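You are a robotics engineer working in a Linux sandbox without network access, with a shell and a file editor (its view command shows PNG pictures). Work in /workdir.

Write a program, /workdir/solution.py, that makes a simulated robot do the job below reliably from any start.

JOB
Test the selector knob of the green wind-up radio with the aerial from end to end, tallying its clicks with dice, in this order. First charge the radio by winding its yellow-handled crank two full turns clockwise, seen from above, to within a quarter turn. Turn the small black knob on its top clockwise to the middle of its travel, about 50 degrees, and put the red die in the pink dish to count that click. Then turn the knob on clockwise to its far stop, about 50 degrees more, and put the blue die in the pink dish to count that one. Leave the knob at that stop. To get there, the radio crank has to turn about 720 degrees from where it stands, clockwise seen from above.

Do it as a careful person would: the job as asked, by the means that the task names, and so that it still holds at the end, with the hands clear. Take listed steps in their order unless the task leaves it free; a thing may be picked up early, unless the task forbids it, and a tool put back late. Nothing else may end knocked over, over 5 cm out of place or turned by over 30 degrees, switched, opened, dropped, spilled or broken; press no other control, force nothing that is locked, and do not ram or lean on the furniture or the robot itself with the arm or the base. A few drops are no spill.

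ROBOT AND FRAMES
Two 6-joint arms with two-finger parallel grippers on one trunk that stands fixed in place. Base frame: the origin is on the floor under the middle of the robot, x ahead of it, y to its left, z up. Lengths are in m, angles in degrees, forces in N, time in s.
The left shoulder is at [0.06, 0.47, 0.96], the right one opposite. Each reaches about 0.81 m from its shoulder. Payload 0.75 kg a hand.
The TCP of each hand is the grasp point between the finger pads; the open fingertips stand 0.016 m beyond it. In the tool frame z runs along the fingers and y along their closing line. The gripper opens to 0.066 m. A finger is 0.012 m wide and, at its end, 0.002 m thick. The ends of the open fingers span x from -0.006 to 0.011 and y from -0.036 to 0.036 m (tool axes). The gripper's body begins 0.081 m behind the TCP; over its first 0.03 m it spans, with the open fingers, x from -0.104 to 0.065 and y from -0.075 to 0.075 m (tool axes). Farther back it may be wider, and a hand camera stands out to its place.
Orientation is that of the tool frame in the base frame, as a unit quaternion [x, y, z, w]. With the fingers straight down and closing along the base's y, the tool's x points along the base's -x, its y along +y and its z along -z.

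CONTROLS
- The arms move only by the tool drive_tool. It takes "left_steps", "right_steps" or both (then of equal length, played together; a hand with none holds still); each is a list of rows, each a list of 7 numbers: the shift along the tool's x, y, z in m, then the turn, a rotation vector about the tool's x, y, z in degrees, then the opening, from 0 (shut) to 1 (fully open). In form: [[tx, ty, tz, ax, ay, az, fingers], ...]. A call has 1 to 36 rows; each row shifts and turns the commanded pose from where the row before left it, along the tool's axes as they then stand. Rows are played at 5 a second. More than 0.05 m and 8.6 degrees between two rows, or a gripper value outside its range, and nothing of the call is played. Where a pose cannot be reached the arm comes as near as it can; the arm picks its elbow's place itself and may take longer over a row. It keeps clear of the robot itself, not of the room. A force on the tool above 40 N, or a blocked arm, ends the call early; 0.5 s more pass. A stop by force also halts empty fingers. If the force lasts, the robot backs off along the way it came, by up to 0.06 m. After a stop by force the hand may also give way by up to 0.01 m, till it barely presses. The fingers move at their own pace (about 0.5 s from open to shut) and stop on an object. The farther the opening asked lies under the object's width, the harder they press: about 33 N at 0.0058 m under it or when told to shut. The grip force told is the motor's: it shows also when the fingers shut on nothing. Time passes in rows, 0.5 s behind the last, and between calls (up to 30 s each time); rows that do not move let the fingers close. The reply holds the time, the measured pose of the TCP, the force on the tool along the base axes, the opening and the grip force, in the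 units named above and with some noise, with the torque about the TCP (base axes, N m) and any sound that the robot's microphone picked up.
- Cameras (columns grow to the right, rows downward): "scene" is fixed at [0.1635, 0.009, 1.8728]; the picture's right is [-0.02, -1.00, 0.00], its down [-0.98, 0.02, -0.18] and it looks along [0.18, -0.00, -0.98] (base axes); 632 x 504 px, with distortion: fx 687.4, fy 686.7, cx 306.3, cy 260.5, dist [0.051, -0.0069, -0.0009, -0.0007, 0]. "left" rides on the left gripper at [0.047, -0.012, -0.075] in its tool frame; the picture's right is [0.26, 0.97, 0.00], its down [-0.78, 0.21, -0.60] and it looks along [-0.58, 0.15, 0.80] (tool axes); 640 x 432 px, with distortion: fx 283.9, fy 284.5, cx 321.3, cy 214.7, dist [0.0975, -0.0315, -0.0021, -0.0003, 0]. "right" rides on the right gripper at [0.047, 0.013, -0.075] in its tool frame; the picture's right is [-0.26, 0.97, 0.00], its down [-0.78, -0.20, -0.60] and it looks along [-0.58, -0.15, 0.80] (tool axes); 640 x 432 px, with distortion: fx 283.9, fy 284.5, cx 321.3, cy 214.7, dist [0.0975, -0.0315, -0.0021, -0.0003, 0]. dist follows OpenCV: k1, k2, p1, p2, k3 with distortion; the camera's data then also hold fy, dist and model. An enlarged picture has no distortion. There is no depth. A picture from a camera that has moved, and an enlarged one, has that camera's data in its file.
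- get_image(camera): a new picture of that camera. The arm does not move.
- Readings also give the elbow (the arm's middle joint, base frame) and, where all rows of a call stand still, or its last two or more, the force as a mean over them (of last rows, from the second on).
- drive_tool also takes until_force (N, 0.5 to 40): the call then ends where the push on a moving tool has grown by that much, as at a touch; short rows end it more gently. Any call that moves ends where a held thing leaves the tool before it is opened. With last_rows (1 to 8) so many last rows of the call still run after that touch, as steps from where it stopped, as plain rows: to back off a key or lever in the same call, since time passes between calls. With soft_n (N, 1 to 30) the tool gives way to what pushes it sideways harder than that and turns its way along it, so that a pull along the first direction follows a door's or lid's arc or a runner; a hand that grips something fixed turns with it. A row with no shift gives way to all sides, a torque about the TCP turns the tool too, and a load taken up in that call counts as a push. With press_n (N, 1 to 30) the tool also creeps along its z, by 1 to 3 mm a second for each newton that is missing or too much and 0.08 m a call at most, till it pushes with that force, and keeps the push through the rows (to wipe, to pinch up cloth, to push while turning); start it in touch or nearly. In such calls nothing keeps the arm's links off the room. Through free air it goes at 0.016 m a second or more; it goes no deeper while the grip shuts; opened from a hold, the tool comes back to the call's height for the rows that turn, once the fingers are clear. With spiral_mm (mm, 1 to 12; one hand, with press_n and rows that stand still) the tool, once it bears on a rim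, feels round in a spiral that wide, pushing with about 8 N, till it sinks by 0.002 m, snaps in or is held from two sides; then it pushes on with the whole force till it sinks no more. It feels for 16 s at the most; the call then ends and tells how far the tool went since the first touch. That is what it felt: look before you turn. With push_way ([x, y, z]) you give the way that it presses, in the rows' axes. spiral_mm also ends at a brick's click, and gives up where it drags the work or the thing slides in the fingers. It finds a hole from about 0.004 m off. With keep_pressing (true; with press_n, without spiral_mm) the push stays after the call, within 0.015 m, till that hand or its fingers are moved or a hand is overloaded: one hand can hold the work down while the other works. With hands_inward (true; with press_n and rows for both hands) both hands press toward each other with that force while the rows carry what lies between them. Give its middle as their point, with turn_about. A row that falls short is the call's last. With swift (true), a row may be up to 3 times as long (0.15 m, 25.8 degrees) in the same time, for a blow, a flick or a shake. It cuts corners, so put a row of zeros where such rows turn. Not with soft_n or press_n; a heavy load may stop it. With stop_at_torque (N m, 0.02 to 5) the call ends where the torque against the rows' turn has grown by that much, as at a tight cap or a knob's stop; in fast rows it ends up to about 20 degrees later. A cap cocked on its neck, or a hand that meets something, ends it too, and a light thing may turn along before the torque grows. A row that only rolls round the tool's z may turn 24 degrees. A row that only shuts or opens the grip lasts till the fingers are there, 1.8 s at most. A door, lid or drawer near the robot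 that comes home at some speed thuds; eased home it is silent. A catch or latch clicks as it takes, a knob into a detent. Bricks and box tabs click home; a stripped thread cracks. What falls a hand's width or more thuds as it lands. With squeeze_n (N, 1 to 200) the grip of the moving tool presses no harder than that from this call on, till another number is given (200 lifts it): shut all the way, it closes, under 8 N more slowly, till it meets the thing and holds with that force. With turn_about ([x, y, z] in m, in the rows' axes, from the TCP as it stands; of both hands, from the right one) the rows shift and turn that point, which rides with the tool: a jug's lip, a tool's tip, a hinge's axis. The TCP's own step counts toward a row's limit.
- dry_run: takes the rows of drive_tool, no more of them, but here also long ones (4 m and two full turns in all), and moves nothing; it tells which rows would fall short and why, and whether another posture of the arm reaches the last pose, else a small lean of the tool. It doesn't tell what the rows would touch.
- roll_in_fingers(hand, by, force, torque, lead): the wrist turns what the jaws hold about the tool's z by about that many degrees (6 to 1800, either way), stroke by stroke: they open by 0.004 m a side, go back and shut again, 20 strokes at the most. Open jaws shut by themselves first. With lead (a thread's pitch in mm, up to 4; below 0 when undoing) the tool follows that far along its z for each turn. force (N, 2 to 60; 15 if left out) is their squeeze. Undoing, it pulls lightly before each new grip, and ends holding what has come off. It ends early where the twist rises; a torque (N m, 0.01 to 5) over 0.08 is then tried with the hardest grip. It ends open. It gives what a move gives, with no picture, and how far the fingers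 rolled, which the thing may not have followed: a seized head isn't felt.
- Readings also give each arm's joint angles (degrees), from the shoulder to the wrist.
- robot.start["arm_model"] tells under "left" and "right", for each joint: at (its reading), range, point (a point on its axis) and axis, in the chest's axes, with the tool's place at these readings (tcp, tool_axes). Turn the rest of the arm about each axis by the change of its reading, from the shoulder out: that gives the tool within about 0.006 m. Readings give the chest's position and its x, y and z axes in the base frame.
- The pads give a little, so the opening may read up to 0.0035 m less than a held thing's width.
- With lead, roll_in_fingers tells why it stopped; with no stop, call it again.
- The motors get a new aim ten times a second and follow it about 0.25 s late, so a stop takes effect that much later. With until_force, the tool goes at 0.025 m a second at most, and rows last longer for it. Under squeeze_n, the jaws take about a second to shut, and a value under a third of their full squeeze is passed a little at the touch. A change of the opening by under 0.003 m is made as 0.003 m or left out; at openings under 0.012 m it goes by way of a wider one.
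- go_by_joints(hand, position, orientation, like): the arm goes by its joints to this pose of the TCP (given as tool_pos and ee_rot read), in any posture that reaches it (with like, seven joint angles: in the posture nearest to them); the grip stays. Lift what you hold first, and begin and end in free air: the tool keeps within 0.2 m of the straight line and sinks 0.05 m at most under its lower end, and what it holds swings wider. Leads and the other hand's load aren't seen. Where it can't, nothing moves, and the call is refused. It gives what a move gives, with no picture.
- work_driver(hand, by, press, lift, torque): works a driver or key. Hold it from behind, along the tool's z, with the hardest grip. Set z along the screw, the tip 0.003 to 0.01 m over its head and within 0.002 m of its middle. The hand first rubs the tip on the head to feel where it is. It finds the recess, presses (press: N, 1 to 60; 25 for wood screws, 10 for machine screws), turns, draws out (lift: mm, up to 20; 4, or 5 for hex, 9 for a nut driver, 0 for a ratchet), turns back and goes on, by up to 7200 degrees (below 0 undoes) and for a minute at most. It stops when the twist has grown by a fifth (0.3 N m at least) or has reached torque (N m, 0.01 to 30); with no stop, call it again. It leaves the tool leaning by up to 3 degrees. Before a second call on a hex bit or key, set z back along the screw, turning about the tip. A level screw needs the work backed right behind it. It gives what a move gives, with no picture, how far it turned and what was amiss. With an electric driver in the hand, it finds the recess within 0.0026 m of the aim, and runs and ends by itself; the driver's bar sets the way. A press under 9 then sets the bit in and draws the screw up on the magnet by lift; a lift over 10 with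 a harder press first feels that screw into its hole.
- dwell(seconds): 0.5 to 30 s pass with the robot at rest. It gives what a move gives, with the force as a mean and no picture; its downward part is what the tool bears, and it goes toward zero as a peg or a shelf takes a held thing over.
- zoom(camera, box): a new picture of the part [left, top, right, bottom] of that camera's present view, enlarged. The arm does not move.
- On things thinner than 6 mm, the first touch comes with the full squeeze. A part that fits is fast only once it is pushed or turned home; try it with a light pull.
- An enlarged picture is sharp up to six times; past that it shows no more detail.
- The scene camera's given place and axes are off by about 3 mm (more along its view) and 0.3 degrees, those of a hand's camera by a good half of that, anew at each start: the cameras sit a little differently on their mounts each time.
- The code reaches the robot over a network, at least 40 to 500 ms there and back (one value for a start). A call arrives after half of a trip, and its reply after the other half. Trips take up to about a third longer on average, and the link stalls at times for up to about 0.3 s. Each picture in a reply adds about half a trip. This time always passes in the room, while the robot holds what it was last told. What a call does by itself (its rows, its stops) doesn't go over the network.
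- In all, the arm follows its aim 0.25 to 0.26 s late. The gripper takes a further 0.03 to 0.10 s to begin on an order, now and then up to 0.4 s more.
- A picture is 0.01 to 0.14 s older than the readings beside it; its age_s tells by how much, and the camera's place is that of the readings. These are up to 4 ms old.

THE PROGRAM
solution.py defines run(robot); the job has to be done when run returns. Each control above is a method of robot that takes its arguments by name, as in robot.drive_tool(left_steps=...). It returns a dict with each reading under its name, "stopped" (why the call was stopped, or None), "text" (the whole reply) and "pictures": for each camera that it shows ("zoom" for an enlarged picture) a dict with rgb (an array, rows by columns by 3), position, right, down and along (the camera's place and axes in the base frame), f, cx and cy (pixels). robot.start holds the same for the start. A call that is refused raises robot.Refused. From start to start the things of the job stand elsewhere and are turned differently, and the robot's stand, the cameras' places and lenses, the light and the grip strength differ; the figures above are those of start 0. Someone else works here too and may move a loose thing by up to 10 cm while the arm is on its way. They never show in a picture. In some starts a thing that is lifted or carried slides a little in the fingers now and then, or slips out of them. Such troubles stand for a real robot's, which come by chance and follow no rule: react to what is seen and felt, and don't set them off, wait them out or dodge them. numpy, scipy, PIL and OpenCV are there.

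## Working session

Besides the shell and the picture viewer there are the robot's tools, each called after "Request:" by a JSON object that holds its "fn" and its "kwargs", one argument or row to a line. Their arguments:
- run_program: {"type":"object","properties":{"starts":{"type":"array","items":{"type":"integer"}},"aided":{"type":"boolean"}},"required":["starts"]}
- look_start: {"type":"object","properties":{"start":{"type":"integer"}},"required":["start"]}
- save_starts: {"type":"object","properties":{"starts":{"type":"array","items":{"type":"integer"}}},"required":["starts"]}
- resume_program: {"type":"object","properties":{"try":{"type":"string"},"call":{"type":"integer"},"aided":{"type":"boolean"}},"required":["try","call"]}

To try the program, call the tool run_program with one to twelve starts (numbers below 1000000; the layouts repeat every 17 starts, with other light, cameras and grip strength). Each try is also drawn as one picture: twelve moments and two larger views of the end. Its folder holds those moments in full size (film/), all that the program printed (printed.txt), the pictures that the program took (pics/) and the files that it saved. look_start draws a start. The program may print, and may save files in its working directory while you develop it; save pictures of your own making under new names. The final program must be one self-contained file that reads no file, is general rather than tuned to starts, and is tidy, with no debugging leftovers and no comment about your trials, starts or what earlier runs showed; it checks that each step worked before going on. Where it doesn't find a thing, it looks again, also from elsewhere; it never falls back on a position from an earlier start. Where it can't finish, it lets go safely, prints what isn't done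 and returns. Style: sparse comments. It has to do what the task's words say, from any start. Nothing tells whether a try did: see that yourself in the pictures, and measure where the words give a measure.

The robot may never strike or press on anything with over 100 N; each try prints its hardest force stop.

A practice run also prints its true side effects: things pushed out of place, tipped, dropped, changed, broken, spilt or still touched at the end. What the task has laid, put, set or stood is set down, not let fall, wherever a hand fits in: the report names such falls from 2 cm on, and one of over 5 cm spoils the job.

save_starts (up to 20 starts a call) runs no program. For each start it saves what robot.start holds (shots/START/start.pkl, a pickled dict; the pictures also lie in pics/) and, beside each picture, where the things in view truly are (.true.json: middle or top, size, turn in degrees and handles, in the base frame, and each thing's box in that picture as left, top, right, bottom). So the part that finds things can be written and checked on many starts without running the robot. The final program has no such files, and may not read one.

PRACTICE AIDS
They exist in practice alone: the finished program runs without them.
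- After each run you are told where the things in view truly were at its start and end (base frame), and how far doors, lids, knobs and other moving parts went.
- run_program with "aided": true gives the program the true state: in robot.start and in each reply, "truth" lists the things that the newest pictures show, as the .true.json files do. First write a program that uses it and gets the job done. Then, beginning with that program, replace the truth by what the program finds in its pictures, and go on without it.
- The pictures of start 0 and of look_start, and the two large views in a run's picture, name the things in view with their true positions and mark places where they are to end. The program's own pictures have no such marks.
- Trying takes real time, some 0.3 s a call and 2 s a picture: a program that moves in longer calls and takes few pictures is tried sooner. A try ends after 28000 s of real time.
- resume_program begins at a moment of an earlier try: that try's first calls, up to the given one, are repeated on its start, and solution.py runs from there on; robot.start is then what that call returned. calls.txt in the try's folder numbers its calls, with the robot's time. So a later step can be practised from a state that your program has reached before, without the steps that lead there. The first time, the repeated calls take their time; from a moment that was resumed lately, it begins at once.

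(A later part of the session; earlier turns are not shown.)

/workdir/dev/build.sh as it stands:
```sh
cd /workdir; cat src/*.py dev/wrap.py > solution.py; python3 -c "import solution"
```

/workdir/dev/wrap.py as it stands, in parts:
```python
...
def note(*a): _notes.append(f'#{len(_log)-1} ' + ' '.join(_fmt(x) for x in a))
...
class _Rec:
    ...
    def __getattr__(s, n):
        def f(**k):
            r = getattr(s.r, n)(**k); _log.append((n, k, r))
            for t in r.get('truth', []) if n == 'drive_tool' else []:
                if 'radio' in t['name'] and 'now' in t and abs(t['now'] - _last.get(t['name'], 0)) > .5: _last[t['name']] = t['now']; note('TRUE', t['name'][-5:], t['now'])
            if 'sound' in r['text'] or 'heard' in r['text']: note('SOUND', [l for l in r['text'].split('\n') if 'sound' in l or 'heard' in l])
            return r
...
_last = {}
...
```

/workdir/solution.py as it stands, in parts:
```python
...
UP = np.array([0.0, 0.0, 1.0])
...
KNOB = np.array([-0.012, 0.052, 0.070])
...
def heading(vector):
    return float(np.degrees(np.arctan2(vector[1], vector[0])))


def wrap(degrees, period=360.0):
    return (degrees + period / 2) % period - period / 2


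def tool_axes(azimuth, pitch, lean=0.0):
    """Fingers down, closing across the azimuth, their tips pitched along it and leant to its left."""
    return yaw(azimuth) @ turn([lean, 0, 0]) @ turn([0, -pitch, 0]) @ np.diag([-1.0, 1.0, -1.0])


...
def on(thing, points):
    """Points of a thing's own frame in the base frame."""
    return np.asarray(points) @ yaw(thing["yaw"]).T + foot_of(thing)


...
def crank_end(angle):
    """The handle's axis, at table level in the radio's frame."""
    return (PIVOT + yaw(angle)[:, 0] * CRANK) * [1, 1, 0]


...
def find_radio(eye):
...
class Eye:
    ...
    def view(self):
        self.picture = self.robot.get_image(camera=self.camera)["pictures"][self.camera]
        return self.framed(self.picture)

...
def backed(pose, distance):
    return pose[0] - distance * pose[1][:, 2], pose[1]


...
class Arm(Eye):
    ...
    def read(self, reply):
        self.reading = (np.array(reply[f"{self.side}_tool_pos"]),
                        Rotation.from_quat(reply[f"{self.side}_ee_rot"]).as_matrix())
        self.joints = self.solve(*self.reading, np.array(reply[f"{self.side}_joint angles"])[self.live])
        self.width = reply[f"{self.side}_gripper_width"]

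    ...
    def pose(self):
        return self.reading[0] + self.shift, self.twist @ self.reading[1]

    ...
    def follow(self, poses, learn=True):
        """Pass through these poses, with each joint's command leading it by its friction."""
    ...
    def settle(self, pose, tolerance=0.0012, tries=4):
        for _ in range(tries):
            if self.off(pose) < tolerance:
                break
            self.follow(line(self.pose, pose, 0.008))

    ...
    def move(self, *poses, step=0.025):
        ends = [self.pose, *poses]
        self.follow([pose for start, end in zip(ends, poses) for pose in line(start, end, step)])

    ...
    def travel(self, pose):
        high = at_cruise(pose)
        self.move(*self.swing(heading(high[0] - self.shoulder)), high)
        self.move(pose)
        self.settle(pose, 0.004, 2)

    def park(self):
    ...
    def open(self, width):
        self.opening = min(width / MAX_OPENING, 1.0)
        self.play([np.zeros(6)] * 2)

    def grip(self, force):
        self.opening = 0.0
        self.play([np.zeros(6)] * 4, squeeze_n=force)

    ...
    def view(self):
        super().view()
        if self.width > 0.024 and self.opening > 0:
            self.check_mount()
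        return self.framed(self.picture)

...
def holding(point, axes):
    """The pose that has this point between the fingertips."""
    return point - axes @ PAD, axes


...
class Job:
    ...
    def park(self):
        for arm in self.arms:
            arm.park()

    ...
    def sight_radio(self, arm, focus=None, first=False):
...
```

View /workdir/runs/006_start13/film.png

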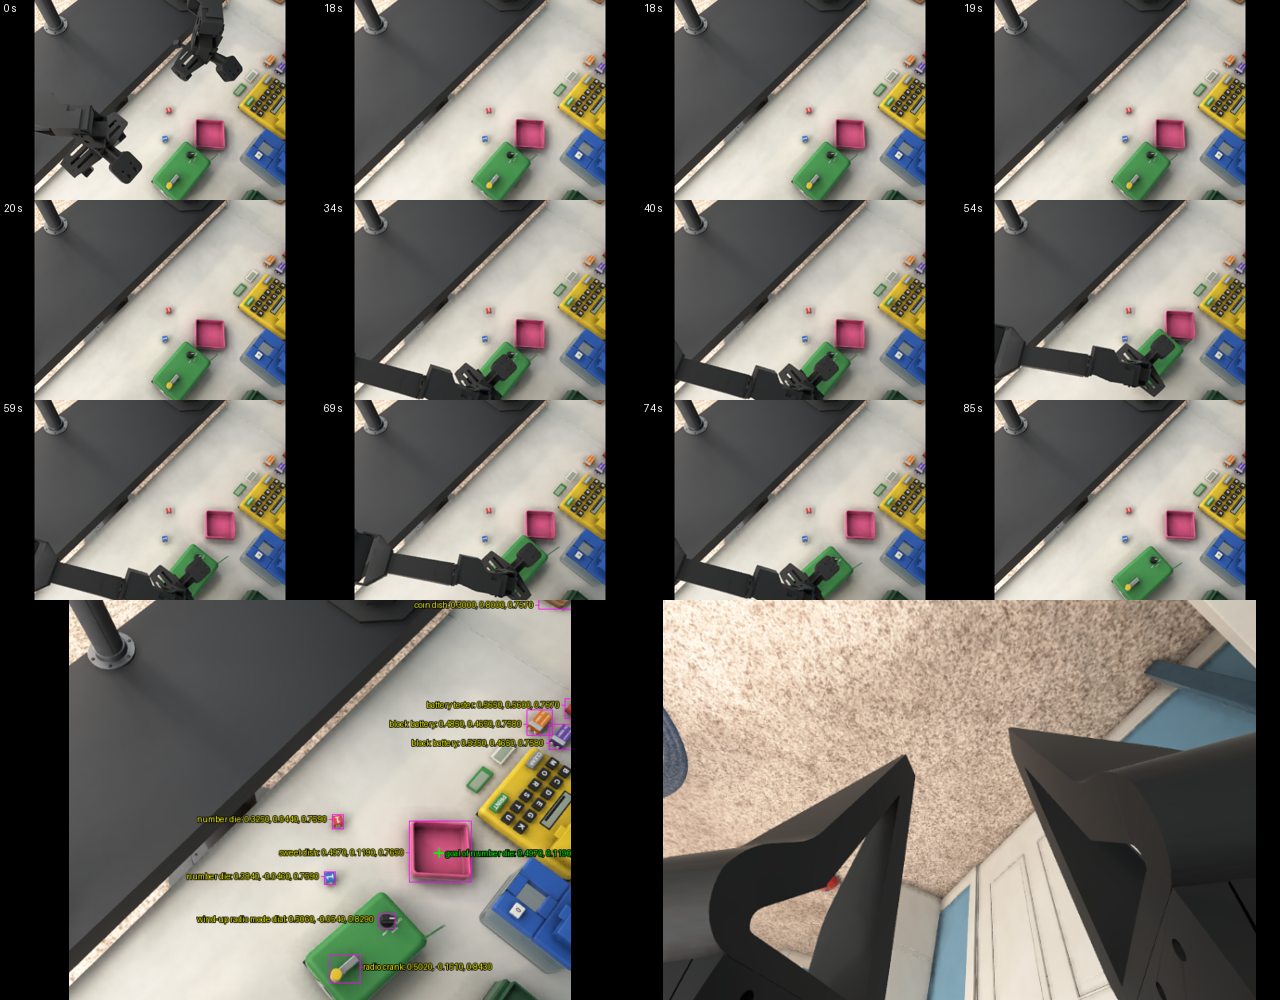

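```bash
cd /workdir; python3 - <<'E'
s=open('dev/wrap.py').read()
a=s.index("            for t in r.get('truth'"); b=s.index("            if 'sound'")
s=s[:a]+'''            T = {t['name']: t for t in r.get('truth', [])} if n == 'drive_tool' else {}
            if 'radio crank' in T and 'wind-up radio mode dial' in T:
                c, d = T['radio crank'], T['wind-up radio mode dial']; v = np.array(d['pivot']) - c['pivot']
                now = np.array([c['pivot'][0]*1000, c['pivot'][1]*1000, heading(v) - 98.33, c['now'], d['now']])
                if np.abs(now - _last.get('r', 0)).max() > 1.5: _last['r'] = now; note('TRUE pivot,yaw,crank,knob', now)
'''+s[b:]
open('dev/wrap.py','w').write(s)
E
cat > dev/t1.py <<'E'

def _run(robot):
    job = Job(robot); job.park(); job.things = dict(radio=find_radio(job.scene))
    radio = job.things['radio']; arm = job.arms[1]
    axes = tool_axes(70, 35)
    circle = lambda a: holding(on(radio, crank_end(a) + 0.101 * UP), axes)
    start = circle(radio['crank'])
    arm.open(0.04); arm.travel(backed(start, 0.08)); job.sight_radio(arm, first=True)
    arm.move(backed(start, 0.025)); job.sight_radio(arm); arm.settle(start); arm.open(0.024)
    for a in range(-100, -171, -10):
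        arm.follow([circle(a + 5), circle(a)], learn=False)
        note('push', a, (arm.pose[0] - circle(a)[0]) * 1000)
    arm.open(0.04); arm.park()
    job.things['radio'] = radio = find_radio(job.scene); note(radio)
    kn = lambda a: holding(on(radio, KNOB + 0.0135 * UP), tool_axes(radio['yaw'] + a, 28))
    arm.open(0.03); start = kn(radio['knob'])
    arm.travel(backed(start, 0.07)); job.sight_radio(arm, first=True)
    arm.move(backed(start, 0.025)); job.sight_radio(arm, on(radio, KNOB)); arm.settle(start)
    job.sight_radio(arm, on(radio, KNOB)); arm.settle(start)
    arm.grip(10); note('width', arm.width)
    for a in range(44, -11, -6):
        arm.follow([kn(a + 3), kn(a)], learn=False)
        note('turn', a, (arm.pose[0] - kn(a)[0]) * 1000, heading(arm.pose[1][:, 1]) - 90, arm.width)
    arm.open(0.026); arm.move(backed(arm.pose, 0.04)); arm.view()
E
cat src/*.py dev/wrap.py dev/t1.py > solution.py
```

```text
(no output)
```

Request:
{"fn": "run_program", "kwargs": {
  "starts": [13],
  "aided": true
}}

```text
start 13: the program ran to its end; ended at 90 s after 52 calls; force stops 0; side effects: none; picture: runs/007_start13/film.png
truly, at the start (base frame, m): radio crank middle [0.5, -0.155, 0.843], turned to 0.0 degrees (shut 0.0, open 360.0); wind-up radio mode dial middle [0.488, -0.048, 0.829], turned to 0.0 degrees (shut 0.0, open 100.0); number die middle [0.325, 0.044, 0.759], turned -129.0 degrees; sweet dish middle [0.49, 0.068, 0.765], turned -142.0 degrees; number die middle [0.384, -0.046, 0.759], turned 138.0 degrees; wind-up radio middle [0.5, -0.1, 0.85], turned -90.0 degrees; badge blank middle [0.485, -0.32, 0.753], turned 22.0 degrees; tag printer print button middle [0.524, 0.252, 0.788], slid to -0.0 (shut 0.0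, open 0.003); tag printer u button middle [0.552, 0.238, 0.788], slid to -0.0 (shut 0.0, open 0.003); counting coin bank zero button middle [0.645, 0.083, 0.851], slid to -0.0 (shut 0.0, open 0.003); badge blank middle [0.485, -0.38, 0.753], turned -34.0 degrees; plastic drawer tag middle [0.47, 0.29, 0.753], turned -90.0 degrees; tag printer t button middle [0.552, 0.267, 0.788], slid to -0.0 (shut 0.0, open 0.003); tag printer k button middle [0.578, 0.238, 0.788], slid to -0.0 (shut 0.0, open 0.003); tag printer s button middle [0.552, 0.296, 0.788], slid to -0.0 (shut 0.0, open 0.003); tag printer g button middle [0.578, 0.267, 0.788], slid to -0.0 (shut 0.0, open 0.003)
truly, at the end (base frame, m): radio crank middle [0.468, -0.144, 0.843], turned to 0.1 degrees (shut 0.0, open 360.0); wind-up radio mode dial middle [0.479, -0.037, 0.829], turned to 58.0 degrees (shut 0.0, open 100.0); number die middle [0.325, 0.044, 0.759], turned -129.0 degrees; sweet dish middle [0.49, 0.068, 0.765], turned -142.0 degrees; number die middle [0.384, -0.046, 0.759], turned 138.0 degrees; wind-up radio middle [0.48, -0.091, 0.85], turned -102.0 degrees; counting coin bank zero button middle [0.645, 0.083, 0.851], slid to -0.0 (shut 0.0, open 0.003); card shuffler run button middle [0.717, -0.12, 0.853], slid to -0.0 (shut 0.0, open 0.003); counting coin bank middle [0.685, 0.12, 0.805], turned -90.0 degrees; tag printer u button middle [0.552, 0.238, 0.788], slid to -0.0 (shut 0.0, open 0.003); tag printer print button middle [0.524, 0.252, 0.788], slid to -0.0 (shut 0.0, open 0.003); counting coin bank battery cover middle [0.723, 0.12, 0.864], turned to -0.0 degrees (shut 0.0, open 110.0); tag printer k button middle [0.578, 0.238, 0.788], slid to -0.0 (shut 0.0, open 0.003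); shuffler drawer middle [0.739, -0.12, 0.764], slid to 0.0 (shut 0.0, open 0.105); badge blank middle [0.485, -0.32, 0.753], turned 22.0 degrees; card shuffler middle [0.755, -0.12, 0.806], turned -90.0 degrees
truly, parts that move: radio crank turns from 0 (shut) to 360 (open) degrees: 0 at the start, 0 to 0.1 on the way, 0.1 at the end; wind-up radio mode dial turns from 0 (shut) to 100 (open) degrees: 0 at the start, 0 to 58 on the way, 58 at the end; tag printer print button slides from 0 (shut) to 3 (open) mm: -0 at the start, -0 to -0 on the way, -0 at the end; tag printer u button slides from 0 (shut) to 3 (open) mm: -0 at the start, -0 to -0 on the way, -0 at the end; counting coin bank zero button slides from 0 (shut) to 3 (open) mm: -0 at the start, -0 to -0 on the way, -0 at the end; tag printer t button slides from 0 (shut) to 3 (open) mm: -0 at the start, -0 to -0 on the way, -0 at the end; tag printer k button slides from 0 (shut) to 3 (open) mm: -0 at the start, -0 to -0 on the way, -0 at the end; tag printer s button slides from 0 (shut) to 3 (open) mm: -0 at the start, -0 to -0 on the way, -0 at the end
```

```bash
cd /workdir; cut -c1-200 $(ls -d runs/* | tail -1)/notes.txt
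```

```text
#1 TRUE pivot,yaw,crank,knob [500.0 -130.0 -0.0 0.0 0.0]
#11 sight {body:0.797 handle:0.825 disc:0.556 blade:0.667 pointer:0.476} <[-6.9 -1.2 -5.9] [-3.6 -0.9 2.7]> {x:0.498 y:-0.102 z:0.749 yaw:0.07 crank:-89.2 knob:52.5}
#13 sight {body:0.978 handle:0.825 disc:0 blade:0 pointer:0} <[-1.9 2.2 -1.6] [0.2 -0.5 0.2]> {x:0.498 y:-0.102 z:0.749 yaw:0.07 crank:-89.8 knob:52.7}
#16 push -100 [2.7 -0.3 -3.7]
#17 TRUE pivot,yaw,crank,knob [497.0 -130.0 -1.4 0.0 0.0]
#17 push -110 [4.5 -2.6 -3.1]
#18 TRUE pivot,yaw,crank,knob [493.0 -130.0 -2.8 0.1 0.0]
#18 push -120 [4.2 -4.0 -2.4]
#19 TRUE pivot,yaw,crank,knob [489.0 -128.0 -4.2 0.1 0.0]
#19 push -130 [5.0 -3.6 -2.4]
#20 TRUE pivot,yaw,crank,knob [485.0 -126.0 -6.2 0.1 0.0]
#20 push -140 [5.2 -4.1 -2.2]
#21 TRUE pivot,yaw,crank,knob [480.0 -124.0 -8.3 0.1 0.0]
#21 push -150 [4.9 -3.4 -2.6]
#22 TRUE pivot,yaw,crank,knob [477.0 -123.0 -9.7 0.1 0.0]
#22 push -160 [4.1 -3.9 -2.5]
#23 TRUE pivot,yaw,crank,knob [475.0 -123.0 -9.7 0.1 0.0]
#23 push -170 [3.0 -1.7 0.1]
#28 {x:0.477 y:-0.0953 z:0.749 yaw:-10.3 crank:-90.1 knob:52.5}
#32 sight {body:0.867 handle:0 disc:1 blade:0.923 pointer:1} <[0.7 0.9 3.4] [0.8 -2.4 -0.1]> {x:0.477 y:-0.0953 z:0.749 yaw:-10.3 crank:-90.1 knob:51.7}
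#34 sight {body:0.433 handle:0 disc:0.92 blade:1 pointer:0.857} <[0.2 -0.0 -0.6] [-0.0 -0.2 -0.1]> {x:0.477 y:-0.0953 z:0.749 yaw:-10.3 crank:-90.1 knob:51.8}
#35 close {body:0.133 handle:0 disc:1 blade:1 pointer:0.643} <[-0.1 -0.3 -0.1] [0.0 0.0 -0.0]> {x:0.477 y:-0.0953 z:0.749 yaw:-10.3 crank:-90.1 knob:52}
#37 sight {body:0.1 handle:0 disc:0.958 blade:1 pointer:0.714} <[0.3 0.2 -0.5] [0.1 -0.2 -0.0]> {x:0.477 y:-0.0953 z:0.749 yaw:-10.3 crank:-90.1 knob:51.9}
#38 close {body:0.0333 handle:0 disc:0.917 blade:1 pointer:0.714} <[-0.0 -0.1 -0.2] [-0.0 -0.0 -0.0]> {x:0.477 y:-0.0953 z:0.749 yaw:-10.3 crank:-90.1 knob:51.9}
#39 width 0.009
#40 TRUE pivot,yaw,crank,knob [475.0 -123.0 -10.4 0.1 5.1]
#40 turn 44 [0.4 0.0 -1.0] 34.1 0.0088
#41 TRUE pivot,yaw,crank,knob [475.0 -123.0 -10.4 0.1 11.1]
#41 turn 38 [-0.0 -0.5 -1.7] 28 0.0088
#42 TRUE pivot,yaw,crank,knob [475.0 -123.0 -10.4 0.1 16.8]
#42 turn 32 [-0.0 -0.6 -2.2] 22 0.0088
#43 TRUE pivot,yaw,crank,knob [474.0 -122.0 -11.1 0.1 22.7]
#43 turn 26 [0.0 -0.7 -2.8] 15.7 0.0088
#44 TRUE pivot,yaw,crank,knob [474.0 -121.0 -11.1 0.1 28.2]
#44 turn 20 [0.2 -0.7 -3.2] 9.86 0.0088
#45 TRUE pivot,yaw,crank,knob [474.0 -121.0 -11.8 0.1 34.5]
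#45 turn 14 [-0.1 -0.9 -3.7] 3.54 0.0088
#46 TRUE pivot,yaw,crank,knob [474.0 -121.0 -11.8 0.1 40.2]
#46 turn 8 [-0.5 -0.4 -4.3] -2.31 0.0088
#47 TRUE pivot,yaw,crank,knob [474.0 -120.0 -11.8 0.1 45.6]
#47 turn 2 [-0.4 0.1 -4.4] -8.2 0.0088
#48 TRUE pivot,yaw,crank,knob [474.0 -120.0 -11.8 0.1 51.8]
#48 turn -4 [-0.8 -0.1 -4.6] -14.2 0.0088
#49 TRUE pivot,yaw,crank,knob [474.0 -120.0 -11.8 0.1 58.0]
#49 turn -10 [-1.0 0.1 -5.0] -20.5 0.0088
```

```bash
cd /workdir && wc -l src/*.py dev/*.py && cat src/a_head.py src/b_shapes.py
```

```text
   57 src/a_head.py
   77 src/b_shapes.py
  145 src/c_fit.py
  151 src/d_find.py
  225 src/e_arm.py
   75 src/f_plan.py
   80 src/g_job.py
   63 dev/dims.py
   54 dev/dims2.py
   32 dev/dims3.py
   33 dev/dims4.py
   34 dev/e1.py
   29 dev/e2.py
   56 dev/e3.py
   26 dev/fr.py
   26 dev/lib.py
   22 dev/load.py
   18 dev/mont.py
    6 dev/ps.py
   10 dev/sheet.py
   24 dev/t1.py
   11 dev/tfind.py
   32 dev/wrap.py
 1286 total
"""Wind the radio, turn its knob through both clicks and count each click with a die in the dish."""
import itertools
from collections import namedtuple

import cv2
import numpy as np
from scipy.ndimage import gaussian_filter1d
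from scipy.spatial.transform import Rotation

UP = np.array([0.0, 0.0, 1.0])

# Sizes in m. Places on the radio are in its own frame: x to the back, y to the knob's end, z from the table.
TABLE = 0.75
BODY = np.array([0.110, 0.170, 0.070])
PIVOT = np.array([0.0, -0.030, 0.070])
CRANK = 0.035
HANDLE_RADIUS, HANDLE_FOOT, HANDLE_TOP = 0.008, 0.088, 0.114
KNOB = np.array([-0.012, 0.052, 0.070])
DISC_RADIUS, DISC_TOP = 0.011, 0.0045
BLADE = np.array([0.022, 0.008, 0.020])
AERIAL = np.array([0.045, 0.075, 0.200])
KNOB_OFF, CLICK = 50.0, 50.0
DIE = 0.018
DISH = np.array([0.100, 0.100, 0.030])
DISH_FLOOR = 0.004
FINGERTIP, MAX_OPENING = 0.016, 0.066


class Failure(Exception):
    """A step that cannot be finished."""


def turn(vector):
    """Rotation matrix of a rotation vector in degrees."""
    return cv2.Rodrigues(np.radians(np.asarray(vector, float)))[0]


def turn_of(matrix):
    return Rotation.from_matrix(matrix).as_rotvec(degrees=True)


def yaw(degrees):
    return turn([0, 0, degrees])


def heading(vector):
    return float(np.degrees(np.arctan2(vector[1], vector[0])))


def wrap(degrees, period=360.0):
    return (degrees + period / 2) % period - period / 2


def tool_axes(azimuth, pitch, lean=0.0):
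    """Fingers down, closing across the azimuth, their tips pitched along it and leant to its left."""
    return yaw(azimuth) @ turn([lean, 0, 0]) @ turn([0, -pitch, 0]) @ np.diag([-1.0, 1.0, -1.0])


# ---------------------------------------------------------------- shapes

Part = namedtuple("Part", "points colour hidden_by samples")


def rounded_box(size, radius):
    steps = np.radians([0, 30, 60, 90])
    octant = np.unique(np.round([[np.cos(a) * np.cos(b), np.sin(a) * np.cos(b), np.sin(b)]
                                 for a in steps for b in steps], 9), axis=0)
    half = np.asarray(size) / 2
    corner = half - radius + radius * octant
    return np.vstack([corner * signs for signs in itertools.product((-1, 1), repeat=3)]) + UP * half[2]


def prism(width, radius, foot, top):
    """An upright square with rounded corners; a cylinder if the radius is half the width."""
    a = np.radians(np.arange(6, 360, 12))
    ring = np.c_[np.cos(a), np.sin(a)]
    ring = radius * ring + np.sign(ring) * (width / 2 - radius)
    return np.vstack([np.c_[ring, np.full(a.size, z)] for z in (foot, top)])


def lattice(*axes):
    return np.array(list(itertools.product(*axes)), float)


BODY_SHAPE = rounded_box(BODY - 0.003 * UP, 0.012) + 0.003 * UP
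HANDLE_SHAPE = prism(2 * HANDLE_RADIUS, HANDLE_RADIUS, HANDLE_FOOT, HANDLE_TOP)
DISC_SHAPE = prism(2 * DISC_RADIUS, DISC_RADIUS, 0.0, DISC_TOP)
BLADE_SHAPE = rounded_box(BLADE, 0.0025)
POINTER_SHAPE = lattice((0.0025, 0.011), (-0.001, 0.001), (BLADE[2], BLADE[2] + 0.0003))
DIE_SHAPE = rounded_box([DIE] * 3, 0.002)
DISH_SHAPE = prism(DISH[0], 0.008, 0.0, DISH[2])


def foot_of(thing):
    return np.array([thing["x"], thing["y"], thing["z"]])


def on(thing, points):
    """Points of a thing's own frame in the base frame."""
    return np.asarray(points) @ yaw(thing["yaw"]).T + foot_of(thing)


def thing_at(foot, **angles):
    return dict(zip("xyz", map(float, foot)), **angles)


def crank_end(angle):
    """The handle's axis, at table level in the radio's frame."""
    return (PIVOT + yaw(angle)[:, 0] * CRANK) * [1, 1, 0]


def radio_parts(radio):
    knob = yaw(radio["knob"]).T
    return {"body": Part(on(radio, BODY_SHAPE), "green", ["handle", "blade"], 100),
            "handle": Part(on(radio, HANDLE_SHAPE + crank_end(radio["crank"])), "yellow", [], 40),
            "disc": Part(on(radio, DISC_SHAPE + KNOB), "black", ["blade", "handle"], 30),
            "blade": Part(on(radio, BLADE_SHAPE @ knob + KNOB), "black", ["disc", "pointer", "handle"], 40),
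            "pointer": Part(on(radio, POINTER_SHAPE @ knob + KNOB), "white", ["handle"], 14)}


def die_parts(die):
    return {"die": Part(on(die, DIE_SHAPE), die["colour"], [], 60)}


def dish_parts(dish):
    return {"dish": Part(on(dish, DISH_SHAPE), "pink", [], 100)}


def finger_section(z, opening, side):
    """Corners of a finger's cross-section, in the tool frame."""
    back = FINGERTIP - z
    across = np.array([0.094 * back, 0.002 + 0.45 * back])
    return lattice((-0.0025 - 0.355 * back, 0.0074 + 0.195 * back), side * (opening / 2 + across), (z,))
```

```bash
cd /workdir && cat src/c_fit.py src/d_find.py
```

```text
# ---------------------------------------------------------------- pictures

HUES = {"green": (125, 32, 0.3), "yellow": (50, 14, 0.5), "red": (3, 14, 0.42), "blue": (220, 20, 0.38),
        "pink": (333, 15, 0.35)}
MIXES = {"green": (-0.5, 1, -0.5), "yellow": (1, 0, -1), "red": (1, -0.3, -0.7), "blue": (-1, 0, 1),
         "pink": (0.67, -1, 0.33), "black": (0, -1, 0), "white": (0.5, 0, 0.5)}


class View:
    """A picture without distortion, with its camera."""

    def __init__(self, picture):
        self.position = np.array(picture["position"], float)
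        self.axes = np.array([picture[k] for k in ("right", "down", "along")], float)
        self.focal = np.array([picture["f"], picture.get("fy", picture["f"])], float)
        self.centre = np.array([picture["cx"], picture["cy"]], float)
        rgb = np.ascontiguousarray(picture["rgb"])
        if "dist" in picture:
            matrix = np.vstack([np.c_[np.diag(self.focal), self.centre], [0, 0, 1]])
            rgb = cv2.undistort(rgb, matrix, np.array(picture["dist"], float))
        self.valid = cv2.erode((rgb.max(2) > 0).astype(np.uint8), np.ones((5, 5), np.uint8),
                               borderValue=0) > 0
        self.rgb = cv2.GaussianBlur(rgb.astype(np.float32), (0, 0), 0.7)
        self.size = np.array(rgb.shape[1::-1])
        self.screens = []
        self.layers = {}

    def depth(self, points):
        return (points - self.position) @ self.axes[2]

    def project(self, points):
        local = (points - self.position) @ self.axes.T
        return local[..., :2] / np.maximum(local[..., 2:], 0.005) * self.focal + self.centre

    def on_level(self, pixel, z):
        ray = np.append((np.asarray(pixel) - self.centre) / self.focal, 1.0) @ self.axes
        return self.position + ray * (z - self.position[2]) / min(ray[2], -1e-3)

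    def sample(self, image, pixels):
        """Values under these pixels, and which of them lie in the picture."""
        inside = ((pixels >= 0) & (pixels <= self.size - 1)).all(-1)
        u, v = np.moveaxis(np.rint(np.clip(pixels, 0, self.size - 1)).astype(int), -1, 0)
        return image[v, u], inside & self.valid[v, u]

    def strength(self, colour):
        """A picture that is bright on things of that colour and linear across their edges."""
        if colour not in self.layers:
            self.layers[colour] = self.rgb @ np.array(MIXES[colour], np.float32)
        return self.layers[colour]

    def mask(self, colour):
        hue, saturation, value = cv2.split(cv2.cvtColor(self.rgb / 255, cv2.COLOR_RGB2HSV))
        middle, width, least = HUES[colour]
        return (np.abs(wrap(hue - middle)) < width) & (saturation > least) & (value > 0.1) & self.valid


def outline(pixels):
    """Vertex numbers, edge vectors and outward normals of the convex hull."""
    order = cv2.convexHull(pixels.astype(np.float32), returnPoints=False)[:, 0]
    edges = pixels[np.roll(order, -1)] - pixels[order]
    normals = np.c_[edges[:, 1], -edges[:, 0]] / (np.linalg.norm(edges, axis=1)[:, None] + 1e-9)
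    return order, edges, normals


def covered(pixels, hull_pixels, margin):
    order, _, normals = outline(hull_pixels)
    return (pixels @ normals.T - (hull_pixels[order] * normals).sum(1)).max(1) < margin


def find_edges(view, parts, pixels, name, reach):
    """Look across a part's predicted outline for its true edge."""
    points, colour, hidden_by, count = parts[name]
    order, edges, normals = outline(pixels[name])
    ends = np.cumsum(np.linalg.norm(edges, axis=1))
    along = (np.arange(count) + 0.5) * ends[-1] / count
    k = np.searchsorted(ends, along)
    share = 1 - (ends[k] - along) / np.diff(ends, prepend=0)[k]
    weights = np.zeros((count, len(points)))
    weights[np.arange(count), order[k]] = 1 - share
    weights[np.arange(count), np.roll(order, -1)[k]] = share
    spots, normals = weights @ pixels[name], normals[k]
    scale = view.focal[0] / max(view.depth(points.mean(0)), 0.03)
    span = int(np.clip(reach * scale, 3, 90)) + 2
    keep = view.sample(view.valid, spots + 3 * normals)[1] & view.sample(view.valid, spots - 3 * normals)[1]
    for other in hidden_by:
        keep &= ~covered(spots, pixels[other], 0.0003 * scale)
    for screen in view.screens:
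        keep &= ~covered(spots, screen, 0.002 * scale)
    steps = np.arange(-span, span + 1)
    grid = spots[:, None] + steps[:, None] * normals[:, None]
    image = view.strength(colour)
    tangents = np.c_[-normals[:, 1], normals[:, 0]][:, None]
    profile = np.mean([cv2.remap(image, (grid + s * tangents).astype(np.float32), None, cv2.INTER_LINEAR,
                                 borderMode=cv2.BORDER_REPLICATE) for s in (-1.5, 0, 1.5)], axis=0)
    drop = -gaussian_filter1d(profile, 1.0, axis=1, order=1) * view.sample(view.valid, grid)[1]
    score = (drop * np.exp(-0.5 * (steps / span) ** 2))[:, 2:-2]
    best = score.argmax(1) + 2
    before, peak, after = (drop[np.arange(count), best + s] for s in (-1, 0, 1))
    shift = np.clip((after - before) / (2 * np.maximum(2 * peak - before - after, 1e-6)), -0.5, 0.5)
    found = keep & (peak > 2.0) & (peak >= before) & (peak >= after)
    target = spots + (steps[best] + shift)[:, None] * normals
    return weights[found], normals[found], target[found], scale, keep.sum()


def fit(view, build, guess, spread, reaches):
    """Fit a model's outlines to a picture.

    build(state) gives convex parts; the values named in spread are free, with that prior deviation.
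    Returns the state and, for each part, the share of its visible outline that lies on an edge.
    """
    names = list(spread)

    def state_at(x):
        return {**guess, **{n: guess[n] + v * spread[n] for n, v in zip(names, x)}}

    def shown(x):
        parts = build(state_at(x))
        return parts, {name: view.project(part.points) for name, part in parts.items()}

    def misses(x):
        pixels = shown(x)[1]
        return {name: ((weights @ pixels[name] - target) * normals).sum(1) / scale
                for name, (weights, normals, target, scale, _) in edges.items()}

    def stacked(x):
        return np.concatenate(list(misses(x).values()))

    x = np.zeros(len(names))
    for reach in reaches:
        parts, pixels = shown(x)
        edges = {name: find_edges(view, parts, pixels, name, reach) for name in parts if parts[name].samples}
        grain = np.concatenate([np.full(len(e[0]), max(0.0003, 0.5 / e[3])) for e in edges.values()])
        miss = stacked(x)
        slope = np.array([(stacked(x + 0.01 * e) - miss) / 0.01 for e in np.eye(len(x))]).T
        step = np.zeros(len(x))
        for soft in np.geomspace(reach, reach / 8, 6):
            weight = 1 / (1 + ((miss + slope @ step) / np.maximum(soft, grain)) ** 2) / (3 * grain) ** 2
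            normal = slope.T @ (slope * weight[:, None]) + np.eye(len(x))
            step = np.linalg.solve(normal, -slope.T @ (weight * miss) - x)
        x = x + step
    support = {name: (np.abs(miss) < max(0.0008, 1.2 / edges[name][3])).sum()
               / max(edges[name][4], 0.3 * parts[name].samples) for name, miss in misses(x).items()}
    return state_at(x), support


# ---------------------------------------------------------------- finding things

def silhouette(view, points):
    pixels = view.project(points)
    return pixels[outline(pixels)[0]].astype(np.float32)


def blobs(view, colour, shape, height):
    """Patches of a colour, each with the foot of a thing that would show there and its size relative to it."""
    scale = view.focal[0] / max(view.position[2] - TABLE, 0.1)
    gap = int(0.004 * scale) | 1
    mask = cv2.morphologyEx(view.mask(colour).astype(np.uint8), cv2.MORPH_CLOSE, np.ones((gap, gap), np.uint8))
    for contour in cv2.findContours(mask, cv2.RETR_LIST, cv2.CHAIN_APPROX_SIMPLE)[0]:
        moments = cv2.moments(cv2.convexHull(contour))
        if moments["m00"] < 12:
            continue
        middle = np.array([moments["m10"], moments["m01"]]) / moments["m00"]
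        foot = view.on_level(middle, TABLE + height) - height * UP
        if 0.15 < foot[0] < 0.8 and abs(foot[1]) < 0.6:
            yield foot, moments["m00"] / cv2.contourArea(silhouette(view, shape + foot))


def share(view, mask, points):
    """For each row of points, the share of those in the picture that lie on the mask."""
    values, seen = view.sample(mask, view.project(points))
    return (values & seen).sum(-1) / np.maximum(seen.sum(-1), 0.5 * seen.shape[-1])


def radio_guesses(view):
    """Poses of the radio round each yellow patch that could be its handle, the likeliest first."""
    green = view.mask("green")
    top = lattice(np.linspace(-0.045, 0.045, 5), np.linspace(-0.075, 0.075, 7), (BODY[2] - 0.003,))
    dark = view.rgb[..., 1]
    guesses = []
    for foot, size in blobs(view, "yellow", HANDLE_SHAPE, (HANDLE_FOOT + HANDLE_TOP) / 2):
        if not 0.25 < size < 2.0:
            continue
        radios = [thing_at(foot - yaw(a) @ crank_end(c), yaw=a, crank=c, knob=KNOB_OFF)
                  for a in range(-180, 180, 6) for c in range(-180, 180, 15)]
        tops = np.array([on(radio, top) for radio in radios])
        knobs = np.array([on(radio, KNOB + 0.008 * UP) for radio in radios])
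        level = np.median(view.sample(dark, view.project(tops))[0], axis=1)
        knob = 1 - view.sample(dark, view.project(knobs))[0] / np.maximum(level, 1)
        scores = share(view, green, tops) + 0.6 * np.clip(knob, 0, 0.6)
        guesses.append((scores.max(), radios[scores.argmax()]))
    return [radio for score, radio in sorted(guesses, key=lambda g: -g[0]) if score > 0.8][:3]


def crank_angle(view, radio):
    angles = np.arange(-180, 180, 4)
    core = prism(HANDLE_RADIUS, HANDLE_RADIUS / 2, HANDLE_FOOT + 0.004, HANDLE_TOP - 0.002)
    scores = share(view, view.mask("yellow"), np.array([on(radio, core + crank_end(a)) for a in angles]))
    return heading(sum(s ** 3 * yaw(a)[:, 0] for a, s in zip(angles, scores))) if scores.max() > 0.4 else None


def knob_angle(view, radio):
    """The way of the white pointer on the black blade."""
    angles = np.arange(KNOB_OFF - 2 * CLICK - 20, KNOB_OFF + 21, 2)
    line = lattice(np.linspace(0.004, 0.009, 6), (0,), (BLADE[2],))
    beside = lattice(np.linspace(-0.008, 0.008, 7), (-0.0026, 0.0026), (BLADE[2] - 0.0005,))

    def brightness(points):
        pixels = view.project(np.array([on(radio, points @ yaw(a).T + KNOB) for a in angles]))
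        return view.sample(view.rgb[..., 1], pixels)[0].mean(1)

    return float(angles[(brightness(line) - 1.5 * brightness(beside)).argmax()])


def best_fit(view, build, guess, name, angles, spread, reaches):
    """Fit from several starting angles and keep the best supported result."""
    results = [fit(view, build, {**guess, name: a}, spread, reaches) for a in angles]
    return max(results, key=lambda result: sum(result[1].values()))


def find_radio(eye):
    spread = dict(x=0.01, y=0.01, z=eye.level_spread, yaw=5, crank=8)
    for guess in radio_guesses(eye.view()):
        view = eye.closeup(on(guess, 0.06 * UP), 0.14)
        radio, support = fit(view, radio_parts, guess, spread, (0.012, 0.008, 0.005, 0.003))
        radio["knob"] = knob_angle(view, radio)
        radio, support = fit(view, radio_parts, radio, dict(spread, knob=8), (0.002, 0.0015))
        if support["body"] > 0.4 and support["handle"] > 0.5 and support["disc"] + support["blade"] > 0.7:
            return radio
    return None


def find_dish(eye):
    spread = dict(x=0.01, y=0.01, z=eye.level_spread, yaw=20)
    patches = [p for p in blobs(eye.view(), "pink", DISH_SHAPE, DISH[2] / 2) if 0.4 < p[1] < 1.5]
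    for foot, _ in sorted(patches, key=lambda p: abs(p[1] - 1))[:3]:
        view = eye.closeup(foot + DISH[2] / 2 * UP, 0.11)
        dish, support = best_fit(view, dish_parts, thing_at(foot), "yaw", (0, 30, 60), spread,
                                 (0.02, 0.012, 0.006, 0.003, 0.002))
        if support["dish"] > 0.55:
            return dish
    return None


def looks_like_die(view, die):
    """A patch of the colour that bears pale numerals and ends at the outline."""
    hull = silhouette(view, on(die, DIE_SHAPE))

    def region(factor):
        corners = np.rint(hull.mean(0) + (hull - hull.mean(0)) * factor).astype(np.int32)
        return cv2.fillConvexPoly(np.zeros(view.valid.shape, np.uint8), corners, 1) > 0

    mask = view.mask(die["colour"])
    inner, ring = region(0.9), region(1.6) & ~region(1.2)
    return inner.any() and ring.any() and 0.35 < mask[inner].mean() < 0.97 and mask[ring].mean() < 0.15


def find_die(eye, colour):
    spread = dict(x=0.005, y=0.005, z=eye.level_spread, yaw=20)
    patches = [p for p in blobs(eye.view(), colour, DIE_SHAPE, DIE / 2) if 0.25 < p[1] < 1.7]
    found = []
    for foot, _ in sorted(patches, key=lambda p: abs(np.log(p[1] / 0.9)))[:6]:
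        view = eye.closeup(foot + DIE / 2 * UP, 0.045)
        die, support = best_fit(view, die_parts, thing_at(foot, colour=colour), "yaw", (0, 30, 60), spread,
                                (0.005, 0.003, 0.002, 0.0015))
        if support["die"] > 0.65 and looks_like_die(view, die):
            found.append((support["die"], die))
            if support["die"] > 0.9:
                break
    return max(found, key=lambda f: f[0])[1] if found else None


class Eye:
    """A camera that gives views in the base frame."""

    level_spread = 0.002

    def __init__(self, robot, camera):
        self.robot, self.camera, self.picture = robot, camera, None

    def framed(self, picture):
        return View(picture)

    def view(self):
        self.picture = self.robot.get_image(camera=self.camera)["pictures"][self.camera]
        return self.framed(self.picture)

    def closeup(self, point, radius):
        """An enlarged view round a point; the camera has not moved since the last view."""
        whole = self.framed(self.picture)
        half = np.clip(whole.focal[0] * radius / max(whole.depth(point), 0.03) / whole.size[0], 1 / 12, 0.49)
        half = half * whole.size
        middle = np.clip(whole.project(point), half, whole.size - half)
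        box = [int(v) for v in (*(middle - half), *(middle + half))]
        return self.framed(self.robot.zoom(camera=self.camera, box=box)["pictures"]["zoom"])
```

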